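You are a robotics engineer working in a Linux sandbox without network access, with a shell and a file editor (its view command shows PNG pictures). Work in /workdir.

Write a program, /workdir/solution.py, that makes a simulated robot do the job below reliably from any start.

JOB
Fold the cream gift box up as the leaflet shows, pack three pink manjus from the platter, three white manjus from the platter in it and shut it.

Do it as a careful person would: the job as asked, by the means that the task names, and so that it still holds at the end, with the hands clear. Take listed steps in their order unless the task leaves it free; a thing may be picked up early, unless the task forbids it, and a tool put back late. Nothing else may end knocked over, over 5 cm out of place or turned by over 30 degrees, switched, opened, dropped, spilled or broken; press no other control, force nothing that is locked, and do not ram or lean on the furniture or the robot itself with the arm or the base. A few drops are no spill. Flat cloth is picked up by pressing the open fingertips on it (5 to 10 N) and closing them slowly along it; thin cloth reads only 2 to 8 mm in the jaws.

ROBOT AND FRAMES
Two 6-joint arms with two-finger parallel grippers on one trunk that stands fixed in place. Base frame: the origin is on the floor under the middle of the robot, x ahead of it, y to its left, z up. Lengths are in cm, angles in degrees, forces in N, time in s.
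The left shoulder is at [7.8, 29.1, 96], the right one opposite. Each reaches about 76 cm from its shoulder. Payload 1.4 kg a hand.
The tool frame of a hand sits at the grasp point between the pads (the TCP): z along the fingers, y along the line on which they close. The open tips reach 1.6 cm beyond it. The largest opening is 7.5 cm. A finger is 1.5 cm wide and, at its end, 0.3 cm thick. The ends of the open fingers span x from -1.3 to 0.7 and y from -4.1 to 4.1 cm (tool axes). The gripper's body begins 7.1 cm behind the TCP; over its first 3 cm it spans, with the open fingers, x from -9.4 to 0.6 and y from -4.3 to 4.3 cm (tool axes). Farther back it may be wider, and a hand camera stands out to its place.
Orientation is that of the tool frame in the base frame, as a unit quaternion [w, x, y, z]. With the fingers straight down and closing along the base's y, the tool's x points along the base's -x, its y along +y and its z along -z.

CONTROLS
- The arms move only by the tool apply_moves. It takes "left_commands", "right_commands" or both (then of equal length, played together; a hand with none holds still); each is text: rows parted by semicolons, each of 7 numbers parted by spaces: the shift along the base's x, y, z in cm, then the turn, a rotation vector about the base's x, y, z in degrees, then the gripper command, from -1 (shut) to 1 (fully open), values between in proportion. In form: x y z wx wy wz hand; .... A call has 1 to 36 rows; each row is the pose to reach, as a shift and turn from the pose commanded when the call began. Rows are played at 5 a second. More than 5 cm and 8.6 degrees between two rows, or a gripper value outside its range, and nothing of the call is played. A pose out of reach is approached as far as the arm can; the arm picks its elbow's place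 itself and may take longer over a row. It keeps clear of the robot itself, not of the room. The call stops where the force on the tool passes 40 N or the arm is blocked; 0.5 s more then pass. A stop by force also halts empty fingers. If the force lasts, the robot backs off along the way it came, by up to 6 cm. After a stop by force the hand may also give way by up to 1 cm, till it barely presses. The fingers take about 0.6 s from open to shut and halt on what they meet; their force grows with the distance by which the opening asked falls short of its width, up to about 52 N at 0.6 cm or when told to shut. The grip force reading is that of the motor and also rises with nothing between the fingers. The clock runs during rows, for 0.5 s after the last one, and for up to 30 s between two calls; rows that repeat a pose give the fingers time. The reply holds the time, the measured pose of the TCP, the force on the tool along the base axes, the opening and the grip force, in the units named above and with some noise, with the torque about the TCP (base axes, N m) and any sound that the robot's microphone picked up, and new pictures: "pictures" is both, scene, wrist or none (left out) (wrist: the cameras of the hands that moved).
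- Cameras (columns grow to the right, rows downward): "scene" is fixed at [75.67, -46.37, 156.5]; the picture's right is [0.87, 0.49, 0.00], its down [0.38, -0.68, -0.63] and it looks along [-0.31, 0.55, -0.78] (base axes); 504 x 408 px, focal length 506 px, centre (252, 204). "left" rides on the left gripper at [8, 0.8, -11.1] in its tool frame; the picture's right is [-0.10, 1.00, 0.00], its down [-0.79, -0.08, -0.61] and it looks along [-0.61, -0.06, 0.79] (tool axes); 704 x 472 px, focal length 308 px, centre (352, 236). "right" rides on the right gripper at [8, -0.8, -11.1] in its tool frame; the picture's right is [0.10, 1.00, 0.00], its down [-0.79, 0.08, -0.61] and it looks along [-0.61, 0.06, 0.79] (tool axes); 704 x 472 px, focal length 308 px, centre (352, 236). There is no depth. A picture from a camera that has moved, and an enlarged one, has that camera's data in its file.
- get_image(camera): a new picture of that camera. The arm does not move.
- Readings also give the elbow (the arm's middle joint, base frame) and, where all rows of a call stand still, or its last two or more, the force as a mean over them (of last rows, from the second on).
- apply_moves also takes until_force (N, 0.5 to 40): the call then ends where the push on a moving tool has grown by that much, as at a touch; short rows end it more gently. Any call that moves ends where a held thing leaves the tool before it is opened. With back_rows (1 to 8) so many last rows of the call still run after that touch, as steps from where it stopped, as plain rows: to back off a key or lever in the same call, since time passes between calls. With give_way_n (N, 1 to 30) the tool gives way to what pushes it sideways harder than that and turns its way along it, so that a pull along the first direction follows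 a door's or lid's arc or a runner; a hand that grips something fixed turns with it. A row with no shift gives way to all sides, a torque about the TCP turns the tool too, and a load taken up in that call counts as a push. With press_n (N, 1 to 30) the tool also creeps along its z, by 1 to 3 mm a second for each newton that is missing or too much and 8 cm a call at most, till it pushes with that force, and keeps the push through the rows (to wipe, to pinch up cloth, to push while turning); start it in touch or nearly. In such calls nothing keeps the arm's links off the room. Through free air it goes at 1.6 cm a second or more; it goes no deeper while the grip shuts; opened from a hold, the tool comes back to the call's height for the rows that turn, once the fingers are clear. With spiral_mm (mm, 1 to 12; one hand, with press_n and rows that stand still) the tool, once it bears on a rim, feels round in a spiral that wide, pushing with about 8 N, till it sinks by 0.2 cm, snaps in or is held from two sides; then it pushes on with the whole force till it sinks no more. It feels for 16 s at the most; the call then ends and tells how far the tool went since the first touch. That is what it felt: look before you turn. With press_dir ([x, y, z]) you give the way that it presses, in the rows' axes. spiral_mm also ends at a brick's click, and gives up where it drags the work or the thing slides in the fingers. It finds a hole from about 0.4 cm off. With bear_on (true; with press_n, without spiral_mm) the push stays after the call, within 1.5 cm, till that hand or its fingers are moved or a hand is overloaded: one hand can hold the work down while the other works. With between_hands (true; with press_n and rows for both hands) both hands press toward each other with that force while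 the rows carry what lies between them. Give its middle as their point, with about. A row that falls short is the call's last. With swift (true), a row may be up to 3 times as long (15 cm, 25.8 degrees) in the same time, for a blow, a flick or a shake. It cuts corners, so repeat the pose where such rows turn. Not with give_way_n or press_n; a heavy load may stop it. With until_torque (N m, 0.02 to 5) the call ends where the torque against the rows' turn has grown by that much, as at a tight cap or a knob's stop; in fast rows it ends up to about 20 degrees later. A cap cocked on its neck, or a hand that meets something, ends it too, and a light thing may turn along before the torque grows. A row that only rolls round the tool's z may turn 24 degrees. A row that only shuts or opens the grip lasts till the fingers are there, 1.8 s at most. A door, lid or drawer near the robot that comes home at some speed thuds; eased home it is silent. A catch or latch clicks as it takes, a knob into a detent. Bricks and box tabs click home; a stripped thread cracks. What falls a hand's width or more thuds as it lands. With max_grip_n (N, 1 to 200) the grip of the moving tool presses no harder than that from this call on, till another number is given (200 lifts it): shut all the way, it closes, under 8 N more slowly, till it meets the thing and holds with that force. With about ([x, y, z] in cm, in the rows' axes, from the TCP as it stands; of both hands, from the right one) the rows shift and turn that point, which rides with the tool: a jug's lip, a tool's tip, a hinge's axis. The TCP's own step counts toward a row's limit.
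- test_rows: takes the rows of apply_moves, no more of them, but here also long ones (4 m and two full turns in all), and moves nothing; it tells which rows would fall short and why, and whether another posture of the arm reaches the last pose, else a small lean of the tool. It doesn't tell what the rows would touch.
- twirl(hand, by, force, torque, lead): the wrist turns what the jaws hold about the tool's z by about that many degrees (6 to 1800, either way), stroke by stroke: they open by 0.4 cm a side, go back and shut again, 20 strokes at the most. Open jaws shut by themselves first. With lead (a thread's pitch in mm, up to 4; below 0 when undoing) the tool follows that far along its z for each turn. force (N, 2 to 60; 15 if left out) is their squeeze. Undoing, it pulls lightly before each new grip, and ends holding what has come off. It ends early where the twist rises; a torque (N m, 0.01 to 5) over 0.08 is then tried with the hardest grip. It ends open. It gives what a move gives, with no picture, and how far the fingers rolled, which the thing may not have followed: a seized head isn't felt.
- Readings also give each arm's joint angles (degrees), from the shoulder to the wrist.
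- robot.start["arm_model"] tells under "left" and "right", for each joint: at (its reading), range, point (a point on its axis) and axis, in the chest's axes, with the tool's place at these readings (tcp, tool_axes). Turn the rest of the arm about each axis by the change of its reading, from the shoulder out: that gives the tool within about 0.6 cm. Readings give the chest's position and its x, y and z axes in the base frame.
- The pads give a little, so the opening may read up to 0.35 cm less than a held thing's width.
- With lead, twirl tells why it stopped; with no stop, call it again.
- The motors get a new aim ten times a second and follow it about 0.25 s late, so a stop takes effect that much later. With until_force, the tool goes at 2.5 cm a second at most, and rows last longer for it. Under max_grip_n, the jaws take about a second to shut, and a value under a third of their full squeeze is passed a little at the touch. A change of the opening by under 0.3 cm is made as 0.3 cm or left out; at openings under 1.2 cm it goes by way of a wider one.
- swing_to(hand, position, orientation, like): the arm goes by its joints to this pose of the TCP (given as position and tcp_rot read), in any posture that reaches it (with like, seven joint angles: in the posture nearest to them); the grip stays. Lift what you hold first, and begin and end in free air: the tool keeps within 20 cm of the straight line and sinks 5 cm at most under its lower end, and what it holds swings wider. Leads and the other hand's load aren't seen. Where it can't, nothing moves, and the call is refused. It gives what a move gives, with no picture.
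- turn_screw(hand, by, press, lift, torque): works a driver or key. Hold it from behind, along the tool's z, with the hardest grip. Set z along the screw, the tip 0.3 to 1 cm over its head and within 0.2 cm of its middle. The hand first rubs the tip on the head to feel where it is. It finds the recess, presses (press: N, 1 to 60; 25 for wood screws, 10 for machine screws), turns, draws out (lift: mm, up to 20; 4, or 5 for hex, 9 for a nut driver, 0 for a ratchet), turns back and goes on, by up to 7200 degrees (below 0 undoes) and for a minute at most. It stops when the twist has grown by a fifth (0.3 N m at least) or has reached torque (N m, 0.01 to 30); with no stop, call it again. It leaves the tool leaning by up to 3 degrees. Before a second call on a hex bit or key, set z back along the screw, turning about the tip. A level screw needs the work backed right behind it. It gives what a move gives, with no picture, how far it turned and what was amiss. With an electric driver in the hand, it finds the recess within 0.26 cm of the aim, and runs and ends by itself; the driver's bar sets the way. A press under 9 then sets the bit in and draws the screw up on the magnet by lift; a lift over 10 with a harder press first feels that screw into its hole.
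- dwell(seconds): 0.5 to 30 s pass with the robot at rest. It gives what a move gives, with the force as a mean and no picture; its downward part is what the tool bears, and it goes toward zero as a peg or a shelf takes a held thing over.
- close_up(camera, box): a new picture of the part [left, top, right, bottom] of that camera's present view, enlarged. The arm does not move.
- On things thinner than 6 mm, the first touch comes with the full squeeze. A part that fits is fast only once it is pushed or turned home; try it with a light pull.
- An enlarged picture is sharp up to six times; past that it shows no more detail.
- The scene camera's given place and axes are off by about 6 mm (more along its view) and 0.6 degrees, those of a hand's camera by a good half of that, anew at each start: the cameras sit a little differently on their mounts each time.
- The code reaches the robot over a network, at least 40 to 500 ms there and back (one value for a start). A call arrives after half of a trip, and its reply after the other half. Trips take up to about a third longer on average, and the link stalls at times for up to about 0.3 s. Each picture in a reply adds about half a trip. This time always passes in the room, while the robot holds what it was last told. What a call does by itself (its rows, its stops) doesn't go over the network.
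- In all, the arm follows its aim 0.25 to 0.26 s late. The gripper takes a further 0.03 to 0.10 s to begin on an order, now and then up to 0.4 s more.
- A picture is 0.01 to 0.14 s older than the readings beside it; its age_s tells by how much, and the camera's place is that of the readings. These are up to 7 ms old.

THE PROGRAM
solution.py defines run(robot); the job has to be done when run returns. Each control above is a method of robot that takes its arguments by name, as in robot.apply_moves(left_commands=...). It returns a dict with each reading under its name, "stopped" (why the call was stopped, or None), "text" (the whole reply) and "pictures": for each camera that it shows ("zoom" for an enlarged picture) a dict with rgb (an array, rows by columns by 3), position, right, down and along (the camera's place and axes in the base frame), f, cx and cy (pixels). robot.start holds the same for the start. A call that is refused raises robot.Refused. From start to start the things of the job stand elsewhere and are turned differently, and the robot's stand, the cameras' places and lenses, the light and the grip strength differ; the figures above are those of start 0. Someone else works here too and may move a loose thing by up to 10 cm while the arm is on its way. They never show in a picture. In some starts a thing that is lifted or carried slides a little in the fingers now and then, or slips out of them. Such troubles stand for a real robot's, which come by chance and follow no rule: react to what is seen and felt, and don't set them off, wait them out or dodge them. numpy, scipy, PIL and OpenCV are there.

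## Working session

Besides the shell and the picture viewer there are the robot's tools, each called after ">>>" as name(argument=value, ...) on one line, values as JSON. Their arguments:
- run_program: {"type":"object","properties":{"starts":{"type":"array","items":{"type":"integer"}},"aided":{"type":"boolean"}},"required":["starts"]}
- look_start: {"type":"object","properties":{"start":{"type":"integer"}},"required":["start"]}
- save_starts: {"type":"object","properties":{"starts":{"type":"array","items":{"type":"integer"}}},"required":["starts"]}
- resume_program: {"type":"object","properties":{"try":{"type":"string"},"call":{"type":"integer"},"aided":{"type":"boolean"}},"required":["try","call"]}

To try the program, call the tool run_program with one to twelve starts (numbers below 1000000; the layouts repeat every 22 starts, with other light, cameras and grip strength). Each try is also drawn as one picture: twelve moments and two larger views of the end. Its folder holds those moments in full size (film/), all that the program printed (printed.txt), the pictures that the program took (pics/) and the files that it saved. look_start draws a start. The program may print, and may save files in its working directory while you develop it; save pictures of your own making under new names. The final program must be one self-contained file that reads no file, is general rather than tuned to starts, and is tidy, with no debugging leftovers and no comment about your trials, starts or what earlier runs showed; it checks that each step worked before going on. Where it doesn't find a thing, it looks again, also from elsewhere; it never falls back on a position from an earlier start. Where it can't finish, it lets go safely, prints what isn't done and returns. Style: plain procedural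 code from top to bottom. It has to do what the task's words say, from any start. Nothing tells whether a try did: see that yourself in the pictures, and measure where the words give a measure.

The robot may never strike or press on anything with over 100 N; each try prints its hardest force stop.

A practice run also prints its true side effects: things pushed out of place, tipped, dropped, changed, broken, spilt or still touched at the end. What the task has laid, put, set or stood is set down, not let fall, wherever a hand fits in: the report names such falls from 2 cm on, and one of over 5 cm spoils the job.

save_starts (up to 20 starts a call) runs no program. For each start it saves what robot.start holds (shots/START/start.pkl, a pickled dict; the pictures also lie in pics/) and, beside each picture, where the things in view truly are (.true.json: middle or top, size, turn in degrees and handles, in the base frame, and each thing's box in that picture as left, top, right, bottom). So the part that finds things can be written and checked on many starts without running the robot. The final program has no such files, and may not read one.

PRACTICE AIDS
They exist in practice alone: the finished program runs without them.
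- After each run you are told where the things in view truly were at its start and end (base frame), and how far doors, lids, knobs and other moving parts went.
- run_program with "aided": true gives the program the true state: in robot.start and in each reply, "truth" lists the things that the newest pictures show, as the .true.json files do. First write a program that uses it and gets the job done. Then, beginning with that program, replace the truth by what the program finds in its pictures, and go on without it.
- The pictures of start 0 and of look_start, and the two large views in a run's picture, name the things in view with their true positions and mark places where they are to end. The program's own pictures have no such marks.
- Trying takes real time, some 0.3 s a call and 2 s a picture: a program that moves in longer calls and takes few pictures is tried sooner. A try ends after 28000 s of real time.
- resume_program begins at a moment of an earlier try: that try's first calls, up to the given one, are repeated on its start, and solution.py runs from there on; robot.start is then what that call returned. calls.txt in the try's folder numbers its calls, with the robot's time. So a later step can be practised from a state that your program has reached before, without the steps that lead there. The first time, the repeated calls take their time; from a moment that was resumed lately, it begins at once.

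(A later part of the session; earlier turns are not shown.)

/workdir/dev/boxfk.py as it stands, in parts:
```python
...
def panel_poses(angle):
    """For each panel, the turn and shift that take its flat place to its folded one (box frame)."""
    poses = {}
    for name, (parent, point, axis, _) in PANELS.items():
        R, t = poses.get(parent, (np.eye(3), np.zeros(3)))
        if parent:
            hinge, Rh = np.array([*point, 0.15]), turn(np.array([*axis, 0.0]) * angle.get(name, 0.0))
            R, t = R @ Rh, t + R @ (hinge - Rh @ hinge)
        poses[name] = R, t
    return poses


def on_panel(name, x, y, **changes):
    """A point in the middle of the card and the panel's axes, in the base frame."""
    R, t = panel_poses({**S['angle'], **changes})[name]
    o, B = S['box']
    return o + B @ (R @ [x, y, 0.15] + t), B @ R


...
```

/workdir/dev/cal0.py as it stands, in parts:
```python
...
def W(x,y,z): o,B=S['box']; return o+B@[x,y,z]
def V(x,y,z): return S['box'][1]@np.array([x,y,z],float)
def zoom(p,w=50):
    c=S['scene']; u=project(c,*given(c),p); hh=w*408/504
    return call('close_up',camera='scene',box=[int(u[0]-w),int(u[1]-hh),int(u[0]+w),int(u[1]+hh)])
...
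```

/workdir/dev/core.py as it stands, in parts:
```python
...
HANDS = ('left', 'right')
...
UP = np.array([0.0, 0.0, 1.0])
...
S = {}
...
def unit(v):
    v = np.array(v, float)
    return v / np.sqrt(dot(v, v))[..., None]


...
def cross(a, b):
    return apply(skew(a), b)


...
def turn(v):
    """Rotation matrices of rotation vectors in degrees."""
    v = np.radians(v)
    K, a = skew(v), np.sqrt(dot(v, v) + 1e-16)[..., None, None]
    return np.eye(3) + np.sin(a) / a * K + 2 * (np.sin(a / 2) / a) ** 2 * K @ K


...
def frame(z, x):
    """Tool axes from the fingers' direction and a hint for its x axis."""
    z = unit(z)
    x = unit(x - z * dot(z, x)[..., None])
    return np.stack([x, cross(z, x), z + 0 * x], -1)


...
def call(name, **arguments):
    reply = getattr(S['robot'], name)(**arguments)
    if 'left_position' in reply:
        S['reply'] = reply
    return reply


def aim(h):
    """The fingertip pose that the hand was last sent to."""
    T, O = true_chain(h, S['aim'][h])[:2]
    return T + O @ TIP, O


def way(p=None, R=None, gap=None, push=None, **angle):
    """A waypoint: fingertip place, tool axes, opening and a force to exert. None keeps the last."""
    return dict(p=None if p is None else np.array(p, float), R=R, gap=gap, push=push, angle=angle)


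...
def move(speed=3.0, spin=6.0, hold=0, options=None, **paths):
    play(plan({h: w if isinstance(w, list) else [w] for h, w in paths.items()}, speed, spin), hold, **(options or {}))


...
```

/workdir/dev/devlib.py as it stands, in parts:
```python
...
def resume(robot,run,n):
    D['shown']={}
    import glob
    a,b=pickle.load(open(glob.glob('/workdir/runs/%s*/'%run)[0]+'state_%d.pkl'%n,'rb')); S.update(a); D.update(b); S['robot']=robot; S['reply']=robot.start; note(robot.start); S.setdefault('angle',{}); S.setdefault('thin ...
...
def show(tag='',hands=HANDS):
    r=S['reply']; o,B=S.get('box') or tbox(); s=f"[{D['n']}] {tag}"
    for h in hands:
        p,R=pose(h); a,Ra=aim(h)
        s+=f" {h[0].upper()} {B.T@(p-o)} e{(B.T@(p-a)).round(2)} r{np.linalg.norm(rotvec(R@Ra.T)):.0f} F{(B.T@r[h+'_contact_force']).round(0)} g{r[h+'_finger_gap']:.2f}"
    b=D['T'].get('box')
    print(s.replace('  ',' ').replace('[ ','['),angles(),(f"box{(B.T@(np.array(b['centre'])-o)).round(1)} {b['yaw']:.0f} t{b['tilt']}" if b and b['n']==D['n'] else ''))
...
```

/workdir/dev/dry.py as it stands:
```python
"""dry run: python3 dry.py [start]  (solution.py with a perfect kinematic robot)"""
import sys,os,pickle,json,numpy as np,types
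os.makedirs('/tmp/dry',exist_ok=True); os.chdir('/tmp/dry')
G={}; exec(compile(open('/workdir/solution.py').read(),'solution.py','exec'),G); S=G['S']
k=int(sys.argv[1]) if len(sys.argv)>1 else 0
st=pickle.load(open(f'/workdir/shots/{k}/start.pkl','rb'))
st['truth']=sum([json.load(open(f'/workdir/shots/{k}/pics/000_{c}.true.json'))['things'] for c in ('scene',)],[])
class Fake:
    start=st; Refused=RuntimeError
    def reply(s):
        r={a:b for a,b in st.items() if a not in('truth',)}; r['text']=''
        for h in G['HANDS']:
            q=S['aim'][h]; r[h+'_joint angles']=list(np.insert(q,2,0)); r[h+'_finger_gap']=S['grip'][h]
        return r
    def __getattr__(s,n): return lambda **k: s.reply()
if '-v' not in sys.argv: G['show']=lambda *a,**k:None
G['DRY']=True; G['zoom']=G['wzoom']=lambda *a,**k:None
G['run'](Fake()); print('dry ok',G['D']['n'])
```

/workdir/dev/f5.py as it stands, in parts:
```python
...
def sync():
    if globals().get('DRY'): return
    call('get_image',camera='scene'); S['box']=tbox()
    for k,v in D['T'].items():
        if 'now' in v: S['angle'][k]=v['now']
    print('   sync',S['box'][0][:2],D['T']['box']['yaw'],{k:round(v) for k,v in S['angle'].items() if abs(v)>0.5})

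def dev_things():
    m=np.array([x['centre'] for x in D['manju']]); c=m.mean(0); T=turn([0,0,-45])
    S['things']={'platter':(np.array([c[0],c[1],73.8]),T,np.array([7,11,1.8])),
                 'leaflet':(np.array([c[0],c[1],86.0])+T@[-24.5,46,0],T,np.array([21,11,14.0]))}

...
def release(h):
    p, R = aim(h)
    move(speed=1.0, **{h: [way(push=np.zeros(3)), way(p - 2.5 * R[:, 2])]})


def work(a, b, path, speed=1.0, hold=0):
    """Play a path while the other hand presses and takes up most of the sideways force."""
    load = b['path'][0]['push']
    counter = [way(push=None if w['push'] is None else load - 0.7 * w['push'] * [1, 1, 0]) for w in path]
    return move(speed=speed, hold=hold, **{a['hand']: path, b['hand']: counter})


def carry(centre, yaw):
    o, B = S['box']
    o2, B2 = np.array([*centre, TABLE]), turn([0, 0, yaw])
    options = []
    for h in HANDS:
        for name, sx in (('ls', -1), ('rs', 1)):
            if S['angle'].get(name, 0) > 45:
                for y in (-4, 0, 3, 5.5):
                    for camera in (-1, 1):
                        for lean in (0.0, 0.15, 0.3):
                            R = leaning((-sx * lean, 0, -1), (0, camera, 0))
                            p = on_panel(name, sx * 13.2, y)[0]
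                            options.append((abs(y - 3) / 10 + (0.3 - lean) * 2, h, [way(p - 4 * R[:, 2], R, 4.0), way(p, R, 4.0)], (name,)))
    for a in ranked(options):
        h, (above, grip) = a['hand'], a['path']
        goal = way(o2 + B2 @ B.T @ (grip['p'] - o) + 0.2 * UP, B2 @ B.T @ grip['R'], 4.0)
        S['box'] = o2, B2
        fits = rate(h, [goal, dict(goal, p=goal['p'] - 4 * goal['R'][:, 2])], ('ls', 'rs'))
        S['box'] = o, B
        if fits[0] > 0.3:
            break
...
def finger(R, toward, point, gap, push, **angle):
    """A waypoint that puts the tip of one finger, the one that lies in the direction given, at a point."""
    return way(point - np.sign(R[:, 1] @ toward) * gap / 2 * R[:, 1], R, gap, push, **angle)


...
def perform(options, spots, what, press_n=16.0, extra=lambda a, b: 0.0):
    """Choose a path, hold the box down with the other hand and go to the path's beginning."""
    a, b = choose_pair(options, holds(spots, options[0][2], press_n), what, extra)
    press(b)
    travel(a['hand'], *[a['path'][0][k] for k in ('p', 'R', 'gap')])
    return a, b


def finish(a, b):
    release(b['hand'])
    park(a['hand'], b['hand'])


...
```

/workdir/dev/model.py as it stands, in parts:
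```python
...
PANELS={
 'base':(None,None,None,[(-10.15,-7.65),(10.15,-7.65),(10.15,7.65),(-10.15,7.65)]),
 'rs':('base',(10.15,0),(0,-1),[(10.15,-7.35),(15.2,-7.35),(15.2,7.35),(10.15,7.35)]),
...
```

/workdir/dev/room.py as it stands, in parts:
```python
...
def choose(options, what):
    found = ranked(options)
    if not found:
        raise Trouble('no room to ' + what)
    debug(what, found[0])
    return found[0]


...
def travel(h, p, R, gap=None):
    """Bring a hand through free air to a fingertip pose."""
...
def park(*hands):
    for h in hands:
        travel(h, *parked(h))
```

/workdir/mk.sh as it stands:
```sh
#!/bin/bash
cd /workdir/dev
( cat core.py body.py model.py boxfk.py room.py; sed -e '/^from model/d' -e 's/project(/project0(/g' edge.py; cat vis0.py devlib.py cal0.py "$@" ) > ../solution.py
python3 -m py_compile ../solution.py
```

>>> resume_program(try="041_start0", call=203, aided=true)

```text
start 0: the program ran to its end; ended at 686 s after 12 calls; force stops 0; side effects: none; picture: runs/042_start0/film.png
truly, at the start (base frame, cm): cream gift box middle [40.8, 15.8, 72.1], turned -46.0 degrees; pink manju middle [63.1, 0.9, 74.2], turned -45.0 degrees; cream gift box inside top [40.9, 16.0, 72.3], turned -46.0 degrees; pink manju middle [57.6, -4.6, 74.2], turned -45.0 degrees; pink manju middle [52.1, -10.1, 74.2], turned -45.0 degrees; white manju middle [57.8, -15.8, 74.2], turned -45.0 degrees; white manju middle [63.3, -10.2, 74.2], turned -45.0 degrees; white manju middle [68.8, -4.7, 74.2], turned -45.0 degrees; cream gift box left front ear middle [24.6, 17.9, 72.1], turned to -0.0 degrees (shut 90.0, open 0.0); cream gift box front wall middle [33.4, 8.8, 72.1], turned to -0.0 degrees (shut 90.0, open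 0.0); cream gift box wall top middle [31.3, 6.8, 72.1], turned to -0.0 degrees (shut 90.0, open 0.0); cream gift box left side middle [32.0, 25.0, 72.1], turned to 0.0 degrees (shut 90.0, open 0.0); cream gift box inner wall middle [29.3, 4.8, 72.1], turned to -0.0 degrees (shut 90.0, open 0.0); cream gift box right front ear middle [42.2, -0.4, 72.1], turned to -0.0 degrees (shut 90.0, open 0.0); cream gift box left back ear middle [39.3, 32.1, 72.1], turned to 0.0 degrees (shut 90.0, open 0.0); cream gift box back wall middle [48.2, 22.9, 72.1], turned to -0.0 degrees (shut 90.0, open 0.0)
truly, at the end (base frame, cm): cream gift box middle [40.8, 12.9, 72.2], turned -48.0 degrees; pink manju middle [63.1, 0.9, 74.2], turned -45.0 degrees; cream gift box inside top [41.0, 13.0, 72.3], turned -48.0 degrees; pink manju middle [57.6, -4.6, 74.2], turned -45.0 degrees; pink manju middle [52.1, -10.1, 74.2], turned -45.0 degrees; white manju middle [57.8, -15.8, 74.2], turned -45.0 degrees; white manju middle [63.3, -10.2, 74.2], turned -45.0 degrees; white manju middle [68.8, -4.7, 74.2], turned -45.0 degrees; cream gift box left lid wing middle [48.2, 35.1, 72.2], turned to 0.0 degrees (shut 90.0, open 0.0); cream gift box left back ear middle [41.0, 23.3, 75.0], turned to 97.1 degrees (shut 90.0, open 0.0); cream gift box left side middle [33.9, 20.7, 74.7], turned to 82.8 degrees (shut 90.0, open 0.0); cream gift box back wall middle [48.5, 19.7, 72.2], turned to 0.0 degrees (shut 90.0, open 0.0); cream gift box right front ear middle [40.3, 2.3, 75.0], turned to 87.3 degrees (shut 90.0, open 0.0); cream gift box lid middle [55.7, 26.1, 72.2], turned to -0.0 degrees (shut 90.0, open 0.0); cream gift box wall top middle [32.9, 5.8, 76.6], turned to 49.2 degrees (shut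 90.0, open 0.0); cream gift box inner wall middle [34.7, 7.5, 77.6], turned to 62.1 degrees (shut 90.0, open 0.0)
truly, parts that move: cream gift box left front ear turns from 90 (shut) to 0 (open) degrees: -0 at the start, -0 to 106.5 on the way, 91.8 at the end; cream gift box front wall turns from 90 (shut) to 0 (open) degrees: -0 at the start, -0 to 92.2 on the way, 53 at the end; cream gift box wall top turns from 90 (shut) to 0 (open) degrees: -0 at the start, -0 to 87.9 on the way, 49.2 at the end; cream gift box left side turns from 90 (shut) to 0 (open) degrees: 0 at the start, 0 to 89 on the way, 82.8 at the end; cream gift box inner wall turns from 90 (shut) to 0 (open) degrees: -0 at the start, -0 to 110.1 on the way, 62.1 at the end; cream gift box right front ear turns from 90 (shut) to 0 (open) degrees: -0 at the start, -0 to 108.7 on the way, 87.3 at the end; cream gift box left back ear turns from 90 (shut) to 0 (open) degrees: 0 at the start, 0 to 97.2 on the way, 97.1 at the end; cream gift box back wall turns from 90 (shut) to 0 (open) degrees: -0 at the start, -0 to -0 on the way, 0 at the end
[204] full R [2.4 -6.69 2.16] e[-0.1 -0.06 -0.02] r1 F[0. -6. 2.] g1.61 lfe=92 fw=90 wt=78 iw=88 rfe=92 box[-0.1  0.1  0.1] -49 t0
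   sync [40.8 12.9] -49.0 {'ls': 89, 'lfe': 92, 'rfe': 92, 'lbe': 97, 'iw': 90, 'rs': 89, 'fw': 90, 'wt': 77, 'rbe': 98}
[206] pull R [2.6 -6.98 2.33] e[0.03 -0.27 0.15] r1 F[1. -0. -2.] g0.86 wt=70 iw=110 rfe=90 box[0.  0.  0.1] -48 t0
   sync [40.8 12.9] -48.0 {'ls': 89, 'lfe': 92, 'rfe': 90, 'lbe': 97, 'iw': 110, 'rs': 88, 'fw': 90, 'wt': 70, 'rbe': 98}
[208] down R [2.43 -7.09 2.18] e[-0.03 -0.35 0.01] r1 F[0. -0. 8.] g0.86  box[0.  0.  0.1] -48 t0
   sync [40.8 12.9] -48.0 {'ls': 89, 'lfe': 92, 'rfe': 90, 'lbe': 97, 'iw': 110, 'rs': 88, 'fw': 90, 'wt': 70, 'rbe': 98}
[210] off R [2.44 -6.94 8.08] e[-0.02 -0.19 -0.09] r1 F[0. 0. -1.] g3.10 fw=53 wt=49 iw=62 rfe=87 rs=84 box[0.  0.  0.1] -48 t0
   sync [40.8 12.9] -48.0 {'ls': 83, 'lfe': 92, 'rfe': 87, 'lbe': 97, 'iw': 62, 'rs': 84, 'fw': 53, 'wt': 49, 'rbe': 98}
```

```bash
cd /workdir/dev
cat > e16.py <<'E'
def run(robot):
    resume(robot,'042',206); h='right'
    move(**{h: way(push=np.zeros(3))}); release('left'); park('left')
    move(hold=3, options=dict(max_grip_n=18), **{h: way(gap=0.0)}); show('light', [h]); sync()
    for f in (10,17,24):
        move(hold=2, **{h: way(push=-f*UP)}); show('down %d'%f, [h]); sync()
    move(speed=0.7, **{h: [way(push=np.zeros(3)), way(gap=3.0), way(), way(), way(aim(h)[0] + 6 * UP)]}); show('off', [h])
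    park('right'); sync(); zoom(W(3, -6, 3), 70)
E
cd ..; ./mk.sh f5.py e16.py
```

```text
(no output)
```

>>> resume_program(try="042_start0", call=206, aided=true)

```text
start 0: the program ran to its end; ended at 695 s after 15 calls; force stops 0; side effects: none; picture: runs/043_start0/film.png
truly, at the start (base frame, cm): cream gift box middle [40.8, 15.8, 72.1], turned -46.0 degrees; pink manju middle [63.1, 0.9, 74.2], turned -45.0 degrees; cream gift box inside top [40.9, 16.0, 72.3], turned -46.0 degrees; pink manju middle [57.6, -4.6, 74.2], turned -45.0 degrees; pink manju middle [52.1, -10.1, 74.2], turned -45.0 degrees; white manju middle [57.8, -15.8, 74.2], turned -45.0 degrees; white manju middle [63.3, -10.2, 74.2], turned -45.0 degrees; white manju middle [68.8, -4.7, 74.2], turned -45.0 degrees; cream gift box left front ear middle [24.6, 17.9, 72.1], turned to -0.0 degrees (shut 90.0, open 0.0); cream gift box front wall middle [33.4, 8.8, 72.1], turned to -0.0 degrees (shut 90.0, open 0.0); cream gift box wall top middle [31.3, 6.8, 72.1], turned to -0.0 degrees (shut 90.0, open 0.0); cream gift box left side middle [32.0, 25.0, 72.1], turned to 0.0 degrees (shut 90.0, open 0.0); cream gift box inner wall middle [29.3, 4.8, 72.1], turned to -0.0 degrees (shut 90.0, open 0.0); cream gift box right front ear middle [42.2, -0.4, 72.1], turned to -0.0 degrees (shut 90.0, open 0.0); cream gift box left back ear middle [39.3, 32.1, 72.1], turned to 0.0 degrees (shut 90.0, open 0.0); cream gift box back wall middle [48.2, 22.9, 72.1], turned to -0.0 degrees (shut 90.0, open 0.0)
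truly, at the end (base frame, cm): cream gift box middle [40.9, 12.9, 72.2], turned -48.0 degrees; pink manju middle [63.1, 0.9, 74.2], turned -45.0 degrees; cream gift box inside top [41.0, 13.1, 72.3], turned -48.0 degrees; pink manju middle [57.6, -4.6, 74.2], turned -45.0 degrees; pink manju middle [52.1, -10.1, 74.2], turned -45.0 degrees; white manju middle [57.8, -15.8, 74.2], turned -45.0 degrees; white manju middle [63.3, -10.2, 74.2], turned -45.0 degrees; white manju middle [68.8, -4.7, 74.2], turned -45.0 degrees; cream gift box left lid wing middle [48.3, 35.1, 72.2], turned to 0.0 degrees (shut 90.0, open 0.0); cream gift box left side middle [34.1, 20.6, 74.7], turned to 88.8 degrees (shut 90.0, open 0.0); cream gift box left back ear middle [41.2, 23.1, 74.8], turned to 97.1 degrees (shut 90.0, open 0.0); cream gift box left front ear middle [30.6, 13.5, 74.8], turned to 89.6 degrees (shut 90.0, open 0.0); cream gift box back wall middle [48.6, 19.7, 72.2], turned to -0.0 degrees (shut 90.0, open 0.0); cream gift box lid middle [55.8, 26.2, 72.1], turned to 0.0 degrees (shut 90.0, open 0.0); cream gift box right front ear middle [40.2, 2.6, 74.8], turned to 89.6 degrees (shut 90.0, open 0.0); cream gift box wall top middle [35.4, 8.1, 77.3], turned to 78.7 degrees (shut 90.0, open 0.0)
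truly, parts that move: cream gift box left front ear turns from 90 (shut) to 0 (open) degrees: -0 at the start, -0 to 91.9 on the way, 89.6 at the end; cream gift box front wall turns from 90 (shut) to 0 (open) degrees: -0 at the start, -0 to 90.5 on the way, 89.6 at the end; cream gift box wall top turns from 90 (shut) to 0 (open) degrees: -0 at the start, -0 to 86.7 on the way, 78.7 at the end; cream gift box left side turns from 90 (shut) to 0 (open) degrees: 0 at the start, 0 to 89 on the way, 88.8 at the end; cream gift box inner wall turns from 90 (shut) to 0 (open) degrees: -0 at the start, -0 to 110.3 on the way, 100.3 at the end; cream gift box right front ear turns from 90 (shut) to 0 (open) degrees: -0 at the start, -0 to 89.6 on the way, 89.6 at the end; cream gift box left back ear turns from 90 (shut) to 0 (open) degrees: 0 at the start, 0 to 97.2 on the way, 97.1 at the end; cream gift box back wall turns from 90 (shut) to 0 (open) degrees: -0 at the start, -0 to -0 on the way, -0 at the end
   travel score left -1.7
[210] light R [2.6 -6.97 2.25] e[0.03 -0.27 0.07] r1 F[0. 3. 2.] g0.88 lfe=90 wt=70 iw=110 box[0.1 0.1 0.1] -48 t0
   sync [40.9 12.9] -48.0 {'ls': 88, 'lfe': 90, 'rfe': 90, 'lbe': 97, 'iw': 110, 'rs': 88, 'fw': 90, 'wt': 70, 'rbe': 98}
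[212] down 10 R [2.55 -7.19 2.1 ] e[0.15 -0.37 -0.08] r1 F[-0. -1. 12.] g0.88  box[-0.1  0.1  0.1] -48 t0
   sync [40.9 13. ] -48.0 {'ls': 88, 'lfe': 90, 'rfe': 90, 'lbe': 97, 'iw': 110, 'rs': 88, 'fw': 90, 'wt': 70, 'rbe': 98}
[214] down 17 R [2.5 -7.33 1.97] e[0.04 -0.45 -0.21] r1 F[0. -1. 19.] g0.88 wt=71 iw=109 box[0.  0.  0.1] -48 t0
   sync [40.9 13. ] -48.0 {'ls': 88, 'lfe': 90, 'rfe': 90, 'lbe': 97, 'iw': 109, 'rs': 88, 'fw': 90, 'wt': 71, 'rbe': 98}
   # 216 heard: click, click
[216] down 24 R [2.55 -7.58 1.68] e[0.08 -0.69 -0.5 ] r1 F[-0. -1. 26.] g0.90 wt=80 iw=101 box[0.  0.  0.1] -48 t0
   sync [40.9 13. ] -48.0 {'ls': 89, 'lfe': 90, 'rfe': 90, 'lbe': 97, 'iw': 101, 'rs': 89, 'fw': 90, 'wt': 80, 'rbe': 98}
[218] off R [2.44 -6.9  8.17] e[-0.03 -0.  -0. ] r1 F[-0. -1. -0.] g3.01 fw=90 box[ 0.1 -0.1  0.2] -48 t0
   sync [40.9 12.9] -48.0 {'ls': 89, 'lfe': 90, 'rfe': 90, 'lbe': 97, 'iw': 100, 'rs': 89, 'fw': 90, 'wt': 79, 'rbe': 98}
```

```bash
cd /workdir/dev
tail -3 ../runs/043_start0/calls.txt
python3 - <<'E'
s=open('model.py').read()
s=s.replace("'base':(None,None,None,","'base':(None,(0,7.65),(-1,0),")
open('model.py','w').write(s)
s=open('boxfk.py').read()
s=s.replace("""        if parent:
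            hinge, Rh = np.array([*point, 0.15]), turn(np.array([*axis, 0.0]) * angle.get(name, 0.0))
            R, t = R @ Rh, t + R @ (hinge - Rh @ hinge)
        poses[name] = R, t""","""        hinge, Rh = np.array([*point, 0.15]), turn(np.array([*axis, 0.0]) * angle.get(name, 0.0))
        poses[name] = R @ Rh, t + R @ (hinge - Rh @ hinge)""")
open('boxfk.py','w').write(s)
E
cat > f6.py <<'E'


def leading(name, x, y, toward, flip, states):
    """Waypoints of a hand that holds a panel at a point, its fingers pointing along the card."""
    toward = unit([*toward, 0])
    G = frame(toward, flip * cross(UP, toward))
    places = [on_panel(name, x, y, **state) for state in states]
    return [way(p, P @ G, 0.0, np.zeros(3), **state) for state, (p, P) in zip(states, places)]


def opened(w, back=0.0, gap=4.0):
    return dict(w, p=w['p'] - back * w['R'][:, 2], gap=gap, push=np.zeros(3))


def crease_back():
    states = [dict(base=a, bw=a) for a in (0, 10, 20, 30, 42)]
    options = []
    for h, sx, y, lean, flip in product(HANDS, (-1, 1), (-3, 0, 3), (-0.2, 0, 0.2, 0.4, 0.6), (-1, 1)):
        name = 'ls' if sx < 0 else 'rs'
        path = leading(name, sx * 12.2, y, (-sx, lean), flip, states)
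        for w in path[1:]:
            w['push'] = -3 * UP
        options.append((abs(y) / 6 + abs(lean - 0.3), h, [opened(path[0], 5), opened(path[0])] + path, (name,)))
    a = choose(options, 'crease the back')
    h, path = a['hand'], a['path']
    travel(h, path[0]['p'], path[0]['R'], 4.0)
    move(speed=1.0, hold=3, options=dict(max_grip_n=200), **{h: path[1:3]})
    move(speed=1.0, spin=3, **{h: path[3:]}); show('tilted', [h])
    call('dwell', seconds=6)
    move(speed=1.0, spin=3, hold=1, **{h: path[-2:1:-1]}); show('down', [h])
    move(speed=1.0, **{h: [path[1], way(), way(), path[0]]})
    S['angle']['bw'] = 24
    park(h)


def fold_wing(name, last=145):
    sx, back, options = (1 if name == 'rlw' else -1), V(0, 1, 0), []
    now = np.array([S['angle'].get(k, 0) for k in ('bw', 'l')])
    for h, lid, slant, flip in product(HANDS, (5, 15, 25, 35), (-0.3, -0.15, 0, 0.15, 0.3), (-1, 1)):
        upright = dict(bw=76, l=lid)
        states = [upright] + [dict(bw=90, l=lid - 10), upright] * (name == 'llw') + [{**upright, name: a} for a in np.linspace(0, last, 7)[1:]]
        held = leading(name, sx * 12.4, 23.4, (sx * slant, -1), flip, states)
        R, path = held[0]['R'], []
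        for f in np.linspace(0, 1, 5):
            state = dict(zip(('bw', 'l'), now + f * ([76, lid] - now)))
            edge = on_panel(name, sx * 12.4, 25.35, **state)[0]
            path.append(finger(R, back, edge + 2.0 * R[:, 2] + 0.2 * back, 6.0, -1.0 * back * (f > 0), **state))
        before = dict(path[0], p=path[0]['p'] + 1.5 * back)
        options.append((abs(slant) * 2 + abs(lid - 15) / 30, h, [opened(before, 4, 6.0), before] + path + held, (name, 'l', 'lf')))
    a, b = perform(options, [(x, y, 0) for x in (-6, 0, 6) for y in (-4.5, -2, 1)], 'fold the ' + name, 16.0)
    h, path = a['hand'], a['path']
    work(a, b, path[1:7]); show('upright', [h])
    work(a, b, path[7:8], 0.7, 3); show('grip', [h]); zoom(W(0, 8, 14), 110)
    work(a, b, path[8:-7] + [way()], 0.7, 5); show('bw', [h])
    work(a, b, path[-7:], 1.0); show('over', [h]); zoom(W(0, 8, 14), 110)
    call('dwell', seconds=7)
    work(a, b, [path[-2], path[-3], opened(path[-3], 0, 2.5), way(), way(), opened(path[-3], 4, 2.5)]); show('off', [h])
    S['angle'].update({name: 85, 'bw': 54, 'l': 12})
    finish(a, b)


def fold_flap():
    back, options = V(0, 1, 0), []
    now = np.array([S['angle'].get(k, 0) for k in ('bw', 'l')])
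    for h, x, flip, lid, low, last in product(HANDS, (-4, 0, 4), (-1, 1), (15, 30), (15, 30), (105, 120, 135)):
        states = [dict(bw=76 + f * (low - 76), l=lid * (1 - f), lf=f * last) for f in np.linspace(0, 1, 8)]
        held = leading('lf', x, 29.0, (0, -1), flip, states)
        R, path = held[0]['R'], []
        for f in np.linspace(0, 1, 4):
            state = dict(zip(('bw', 'l'), now + f * ([76, lid] - now)))
            edge = on_panel('lf', x, 31.35, **state)[0]
            path.append(finger(R, back, edge + 2.3 * R[:, 2] + 0.2 * back, 6.0, np.zeros(3), **state))
        before = dict(path[0], p=path[0]['p'] + 1.5 * back)
        options.append((abs(x) / 10 + (135 - last) / 15, h, [opened(before, 4, 6.0), before] + path + held, ('l', 'lf')))
    a, b = perform(options, [(x, y, 0) for x in (-6, 0, 6) for y in (-4.5, -2, 1)], 'fold the flap', 16.0)
    h, path = a['hand'], a['path']
    work(a, b, path[1:6]); show('upright', [h])
    work(a, b, path[6:7], 0.7, 3); show('grip', [h])
    work(a, b, path[7:], 1.2); show('over', [h]); zoom(W(0, 14, 10), 110)
    call('dwell', seconds=7)
    work(a, b, [path[-2], path[-3], opened(path[-3], 0, 2.5), way(), way(), opened(path[-3], 4, 2.5)]); show('off', [h])
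    S['angle'].update(lf=75, bw=45, l=5)
    finish(a, b)
E
cat > e17.py <<'E'
def run(robot):
    resume(robot,'043',221); dev_things(); sync()
    carry((33,10),-45); sync()
    crease_back(); sync()
    fold_wing('llw'); sync()
    fold_wing('rlw'); sync()
    fold_flap(); sync(); zoom(W(0, 8, 8), 110)
E
sed -i 's/for lean in (0.0, 0.15, 0.3):/for lean in (0.0,):/; s/ + (0.3 - lean) \* 2, h, \[way/, h, [way/' f5.py
cd ..; ./mk.sh f5.py f6.py e17.py; cd dev; OMP_NUM_THREADS=1 python3 dry.py 2>&1 | cut -c1-200
```

```text
219 693.5 s apply_moves
220 693.8 s get_image
221 694.2 s close_up
 > carry l c0.0 rbe2.3 p[10. 3. 7.] z[ 0. 0. -1.] x[0. 1. 0.] 
 > crease the back l c0.1 base1.7 p[10. -1. 7.] z[-0.  0.2 -1. ] x[-0. -1. -0.2] 
 > fold the llw l c0.0 lf0.3 p[-12. 22.  9.] z[ 0. 0. -1.] x[-1. -0. 0.] r c0.2 rs2.0 p[ 6. -2. 0.] z[-0.  0.3 -1. ] x[ 0.1 -1. -0.3] apart 2.3
Traceback (most recent call last):
  File "/workdir/dev/dry.py", line 18, in <module>
    G['run'](Fake()); print('dry ok',G['D']['n'])
    ~~~~~~~~^^^^^^^^
  File "solution.py", line 1047, in run
    fold_wing('rlw'); sync()
    ~~~~~~~~~^^^^^^^
  File "solution.py", line 1008, in fold_wing
    a, b = perform(options, [(x, y, 0) for x in (-6, 0, 6) for y in (-4.5, -2, 1)], 'fold the ' + name, 16.0)
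           ~~~~~~~^^^^^^^^^^^^^^^^^^^^^^^^^^^^^^^^^^^^^^^^^^^^^^^^^^^^^^^^^^^^^^^^^^^^^^^^^^^^^^^^^^^^^^^^^^^
  File "solution.py", line 844, in perform
    a, b = choose_pair(options, holds(spots, options[0][2], press_n), what, extra)
           ~~~~~~~~~~~^^^^^^^^^^^^^^^^^^^^^^^^^^^^^^^^^^^^^^^^^^^^^^^^^^^^^^^^^^^^
  File "solution.py", line 460, in choose_pair
    raise Trouble('no room to ' + what)
Trouble: no room to fold the rlw
```

```bash
cd /workdir; ls; ls dev; cat mk.sh
```

```text
__pycache__
dev
mk.sh
mont.py
pics
runs
shots
solution.py
start0
tab.py
view
an1.py
an2.py
an3.py
an4.py
an5.py
an6.py
an7.py
an8.py
an9.py
body.py
boxfk.py
cal0.py
core.py
devlib.py
dry.py
e0.py
e1.py
e10.py
e11.py
e12.py
e13.py
e14.py
e15.py
e16.py
e17.py
e2.py
e3.py
e4.py
e5.py
e6.py
e7.py
e8.py
e9.py
edge.py
f1.py
f2.py
f3.py
f4.py
f5.py
f6.py
kin.py
lib0.py
model.py
rect.py
room.py
vis0.py
#!/bin/bash
cd /workdir/dev
( cat core.py body.py model.py boxfk.py room.py; sed -e '/^from model/d' -e 's/project(/project0(/g' edge.py; cat vis0.py devlib.py cal0.py "$@" ) > ../solution.py
python3 -m py_compile ../solution.py
```

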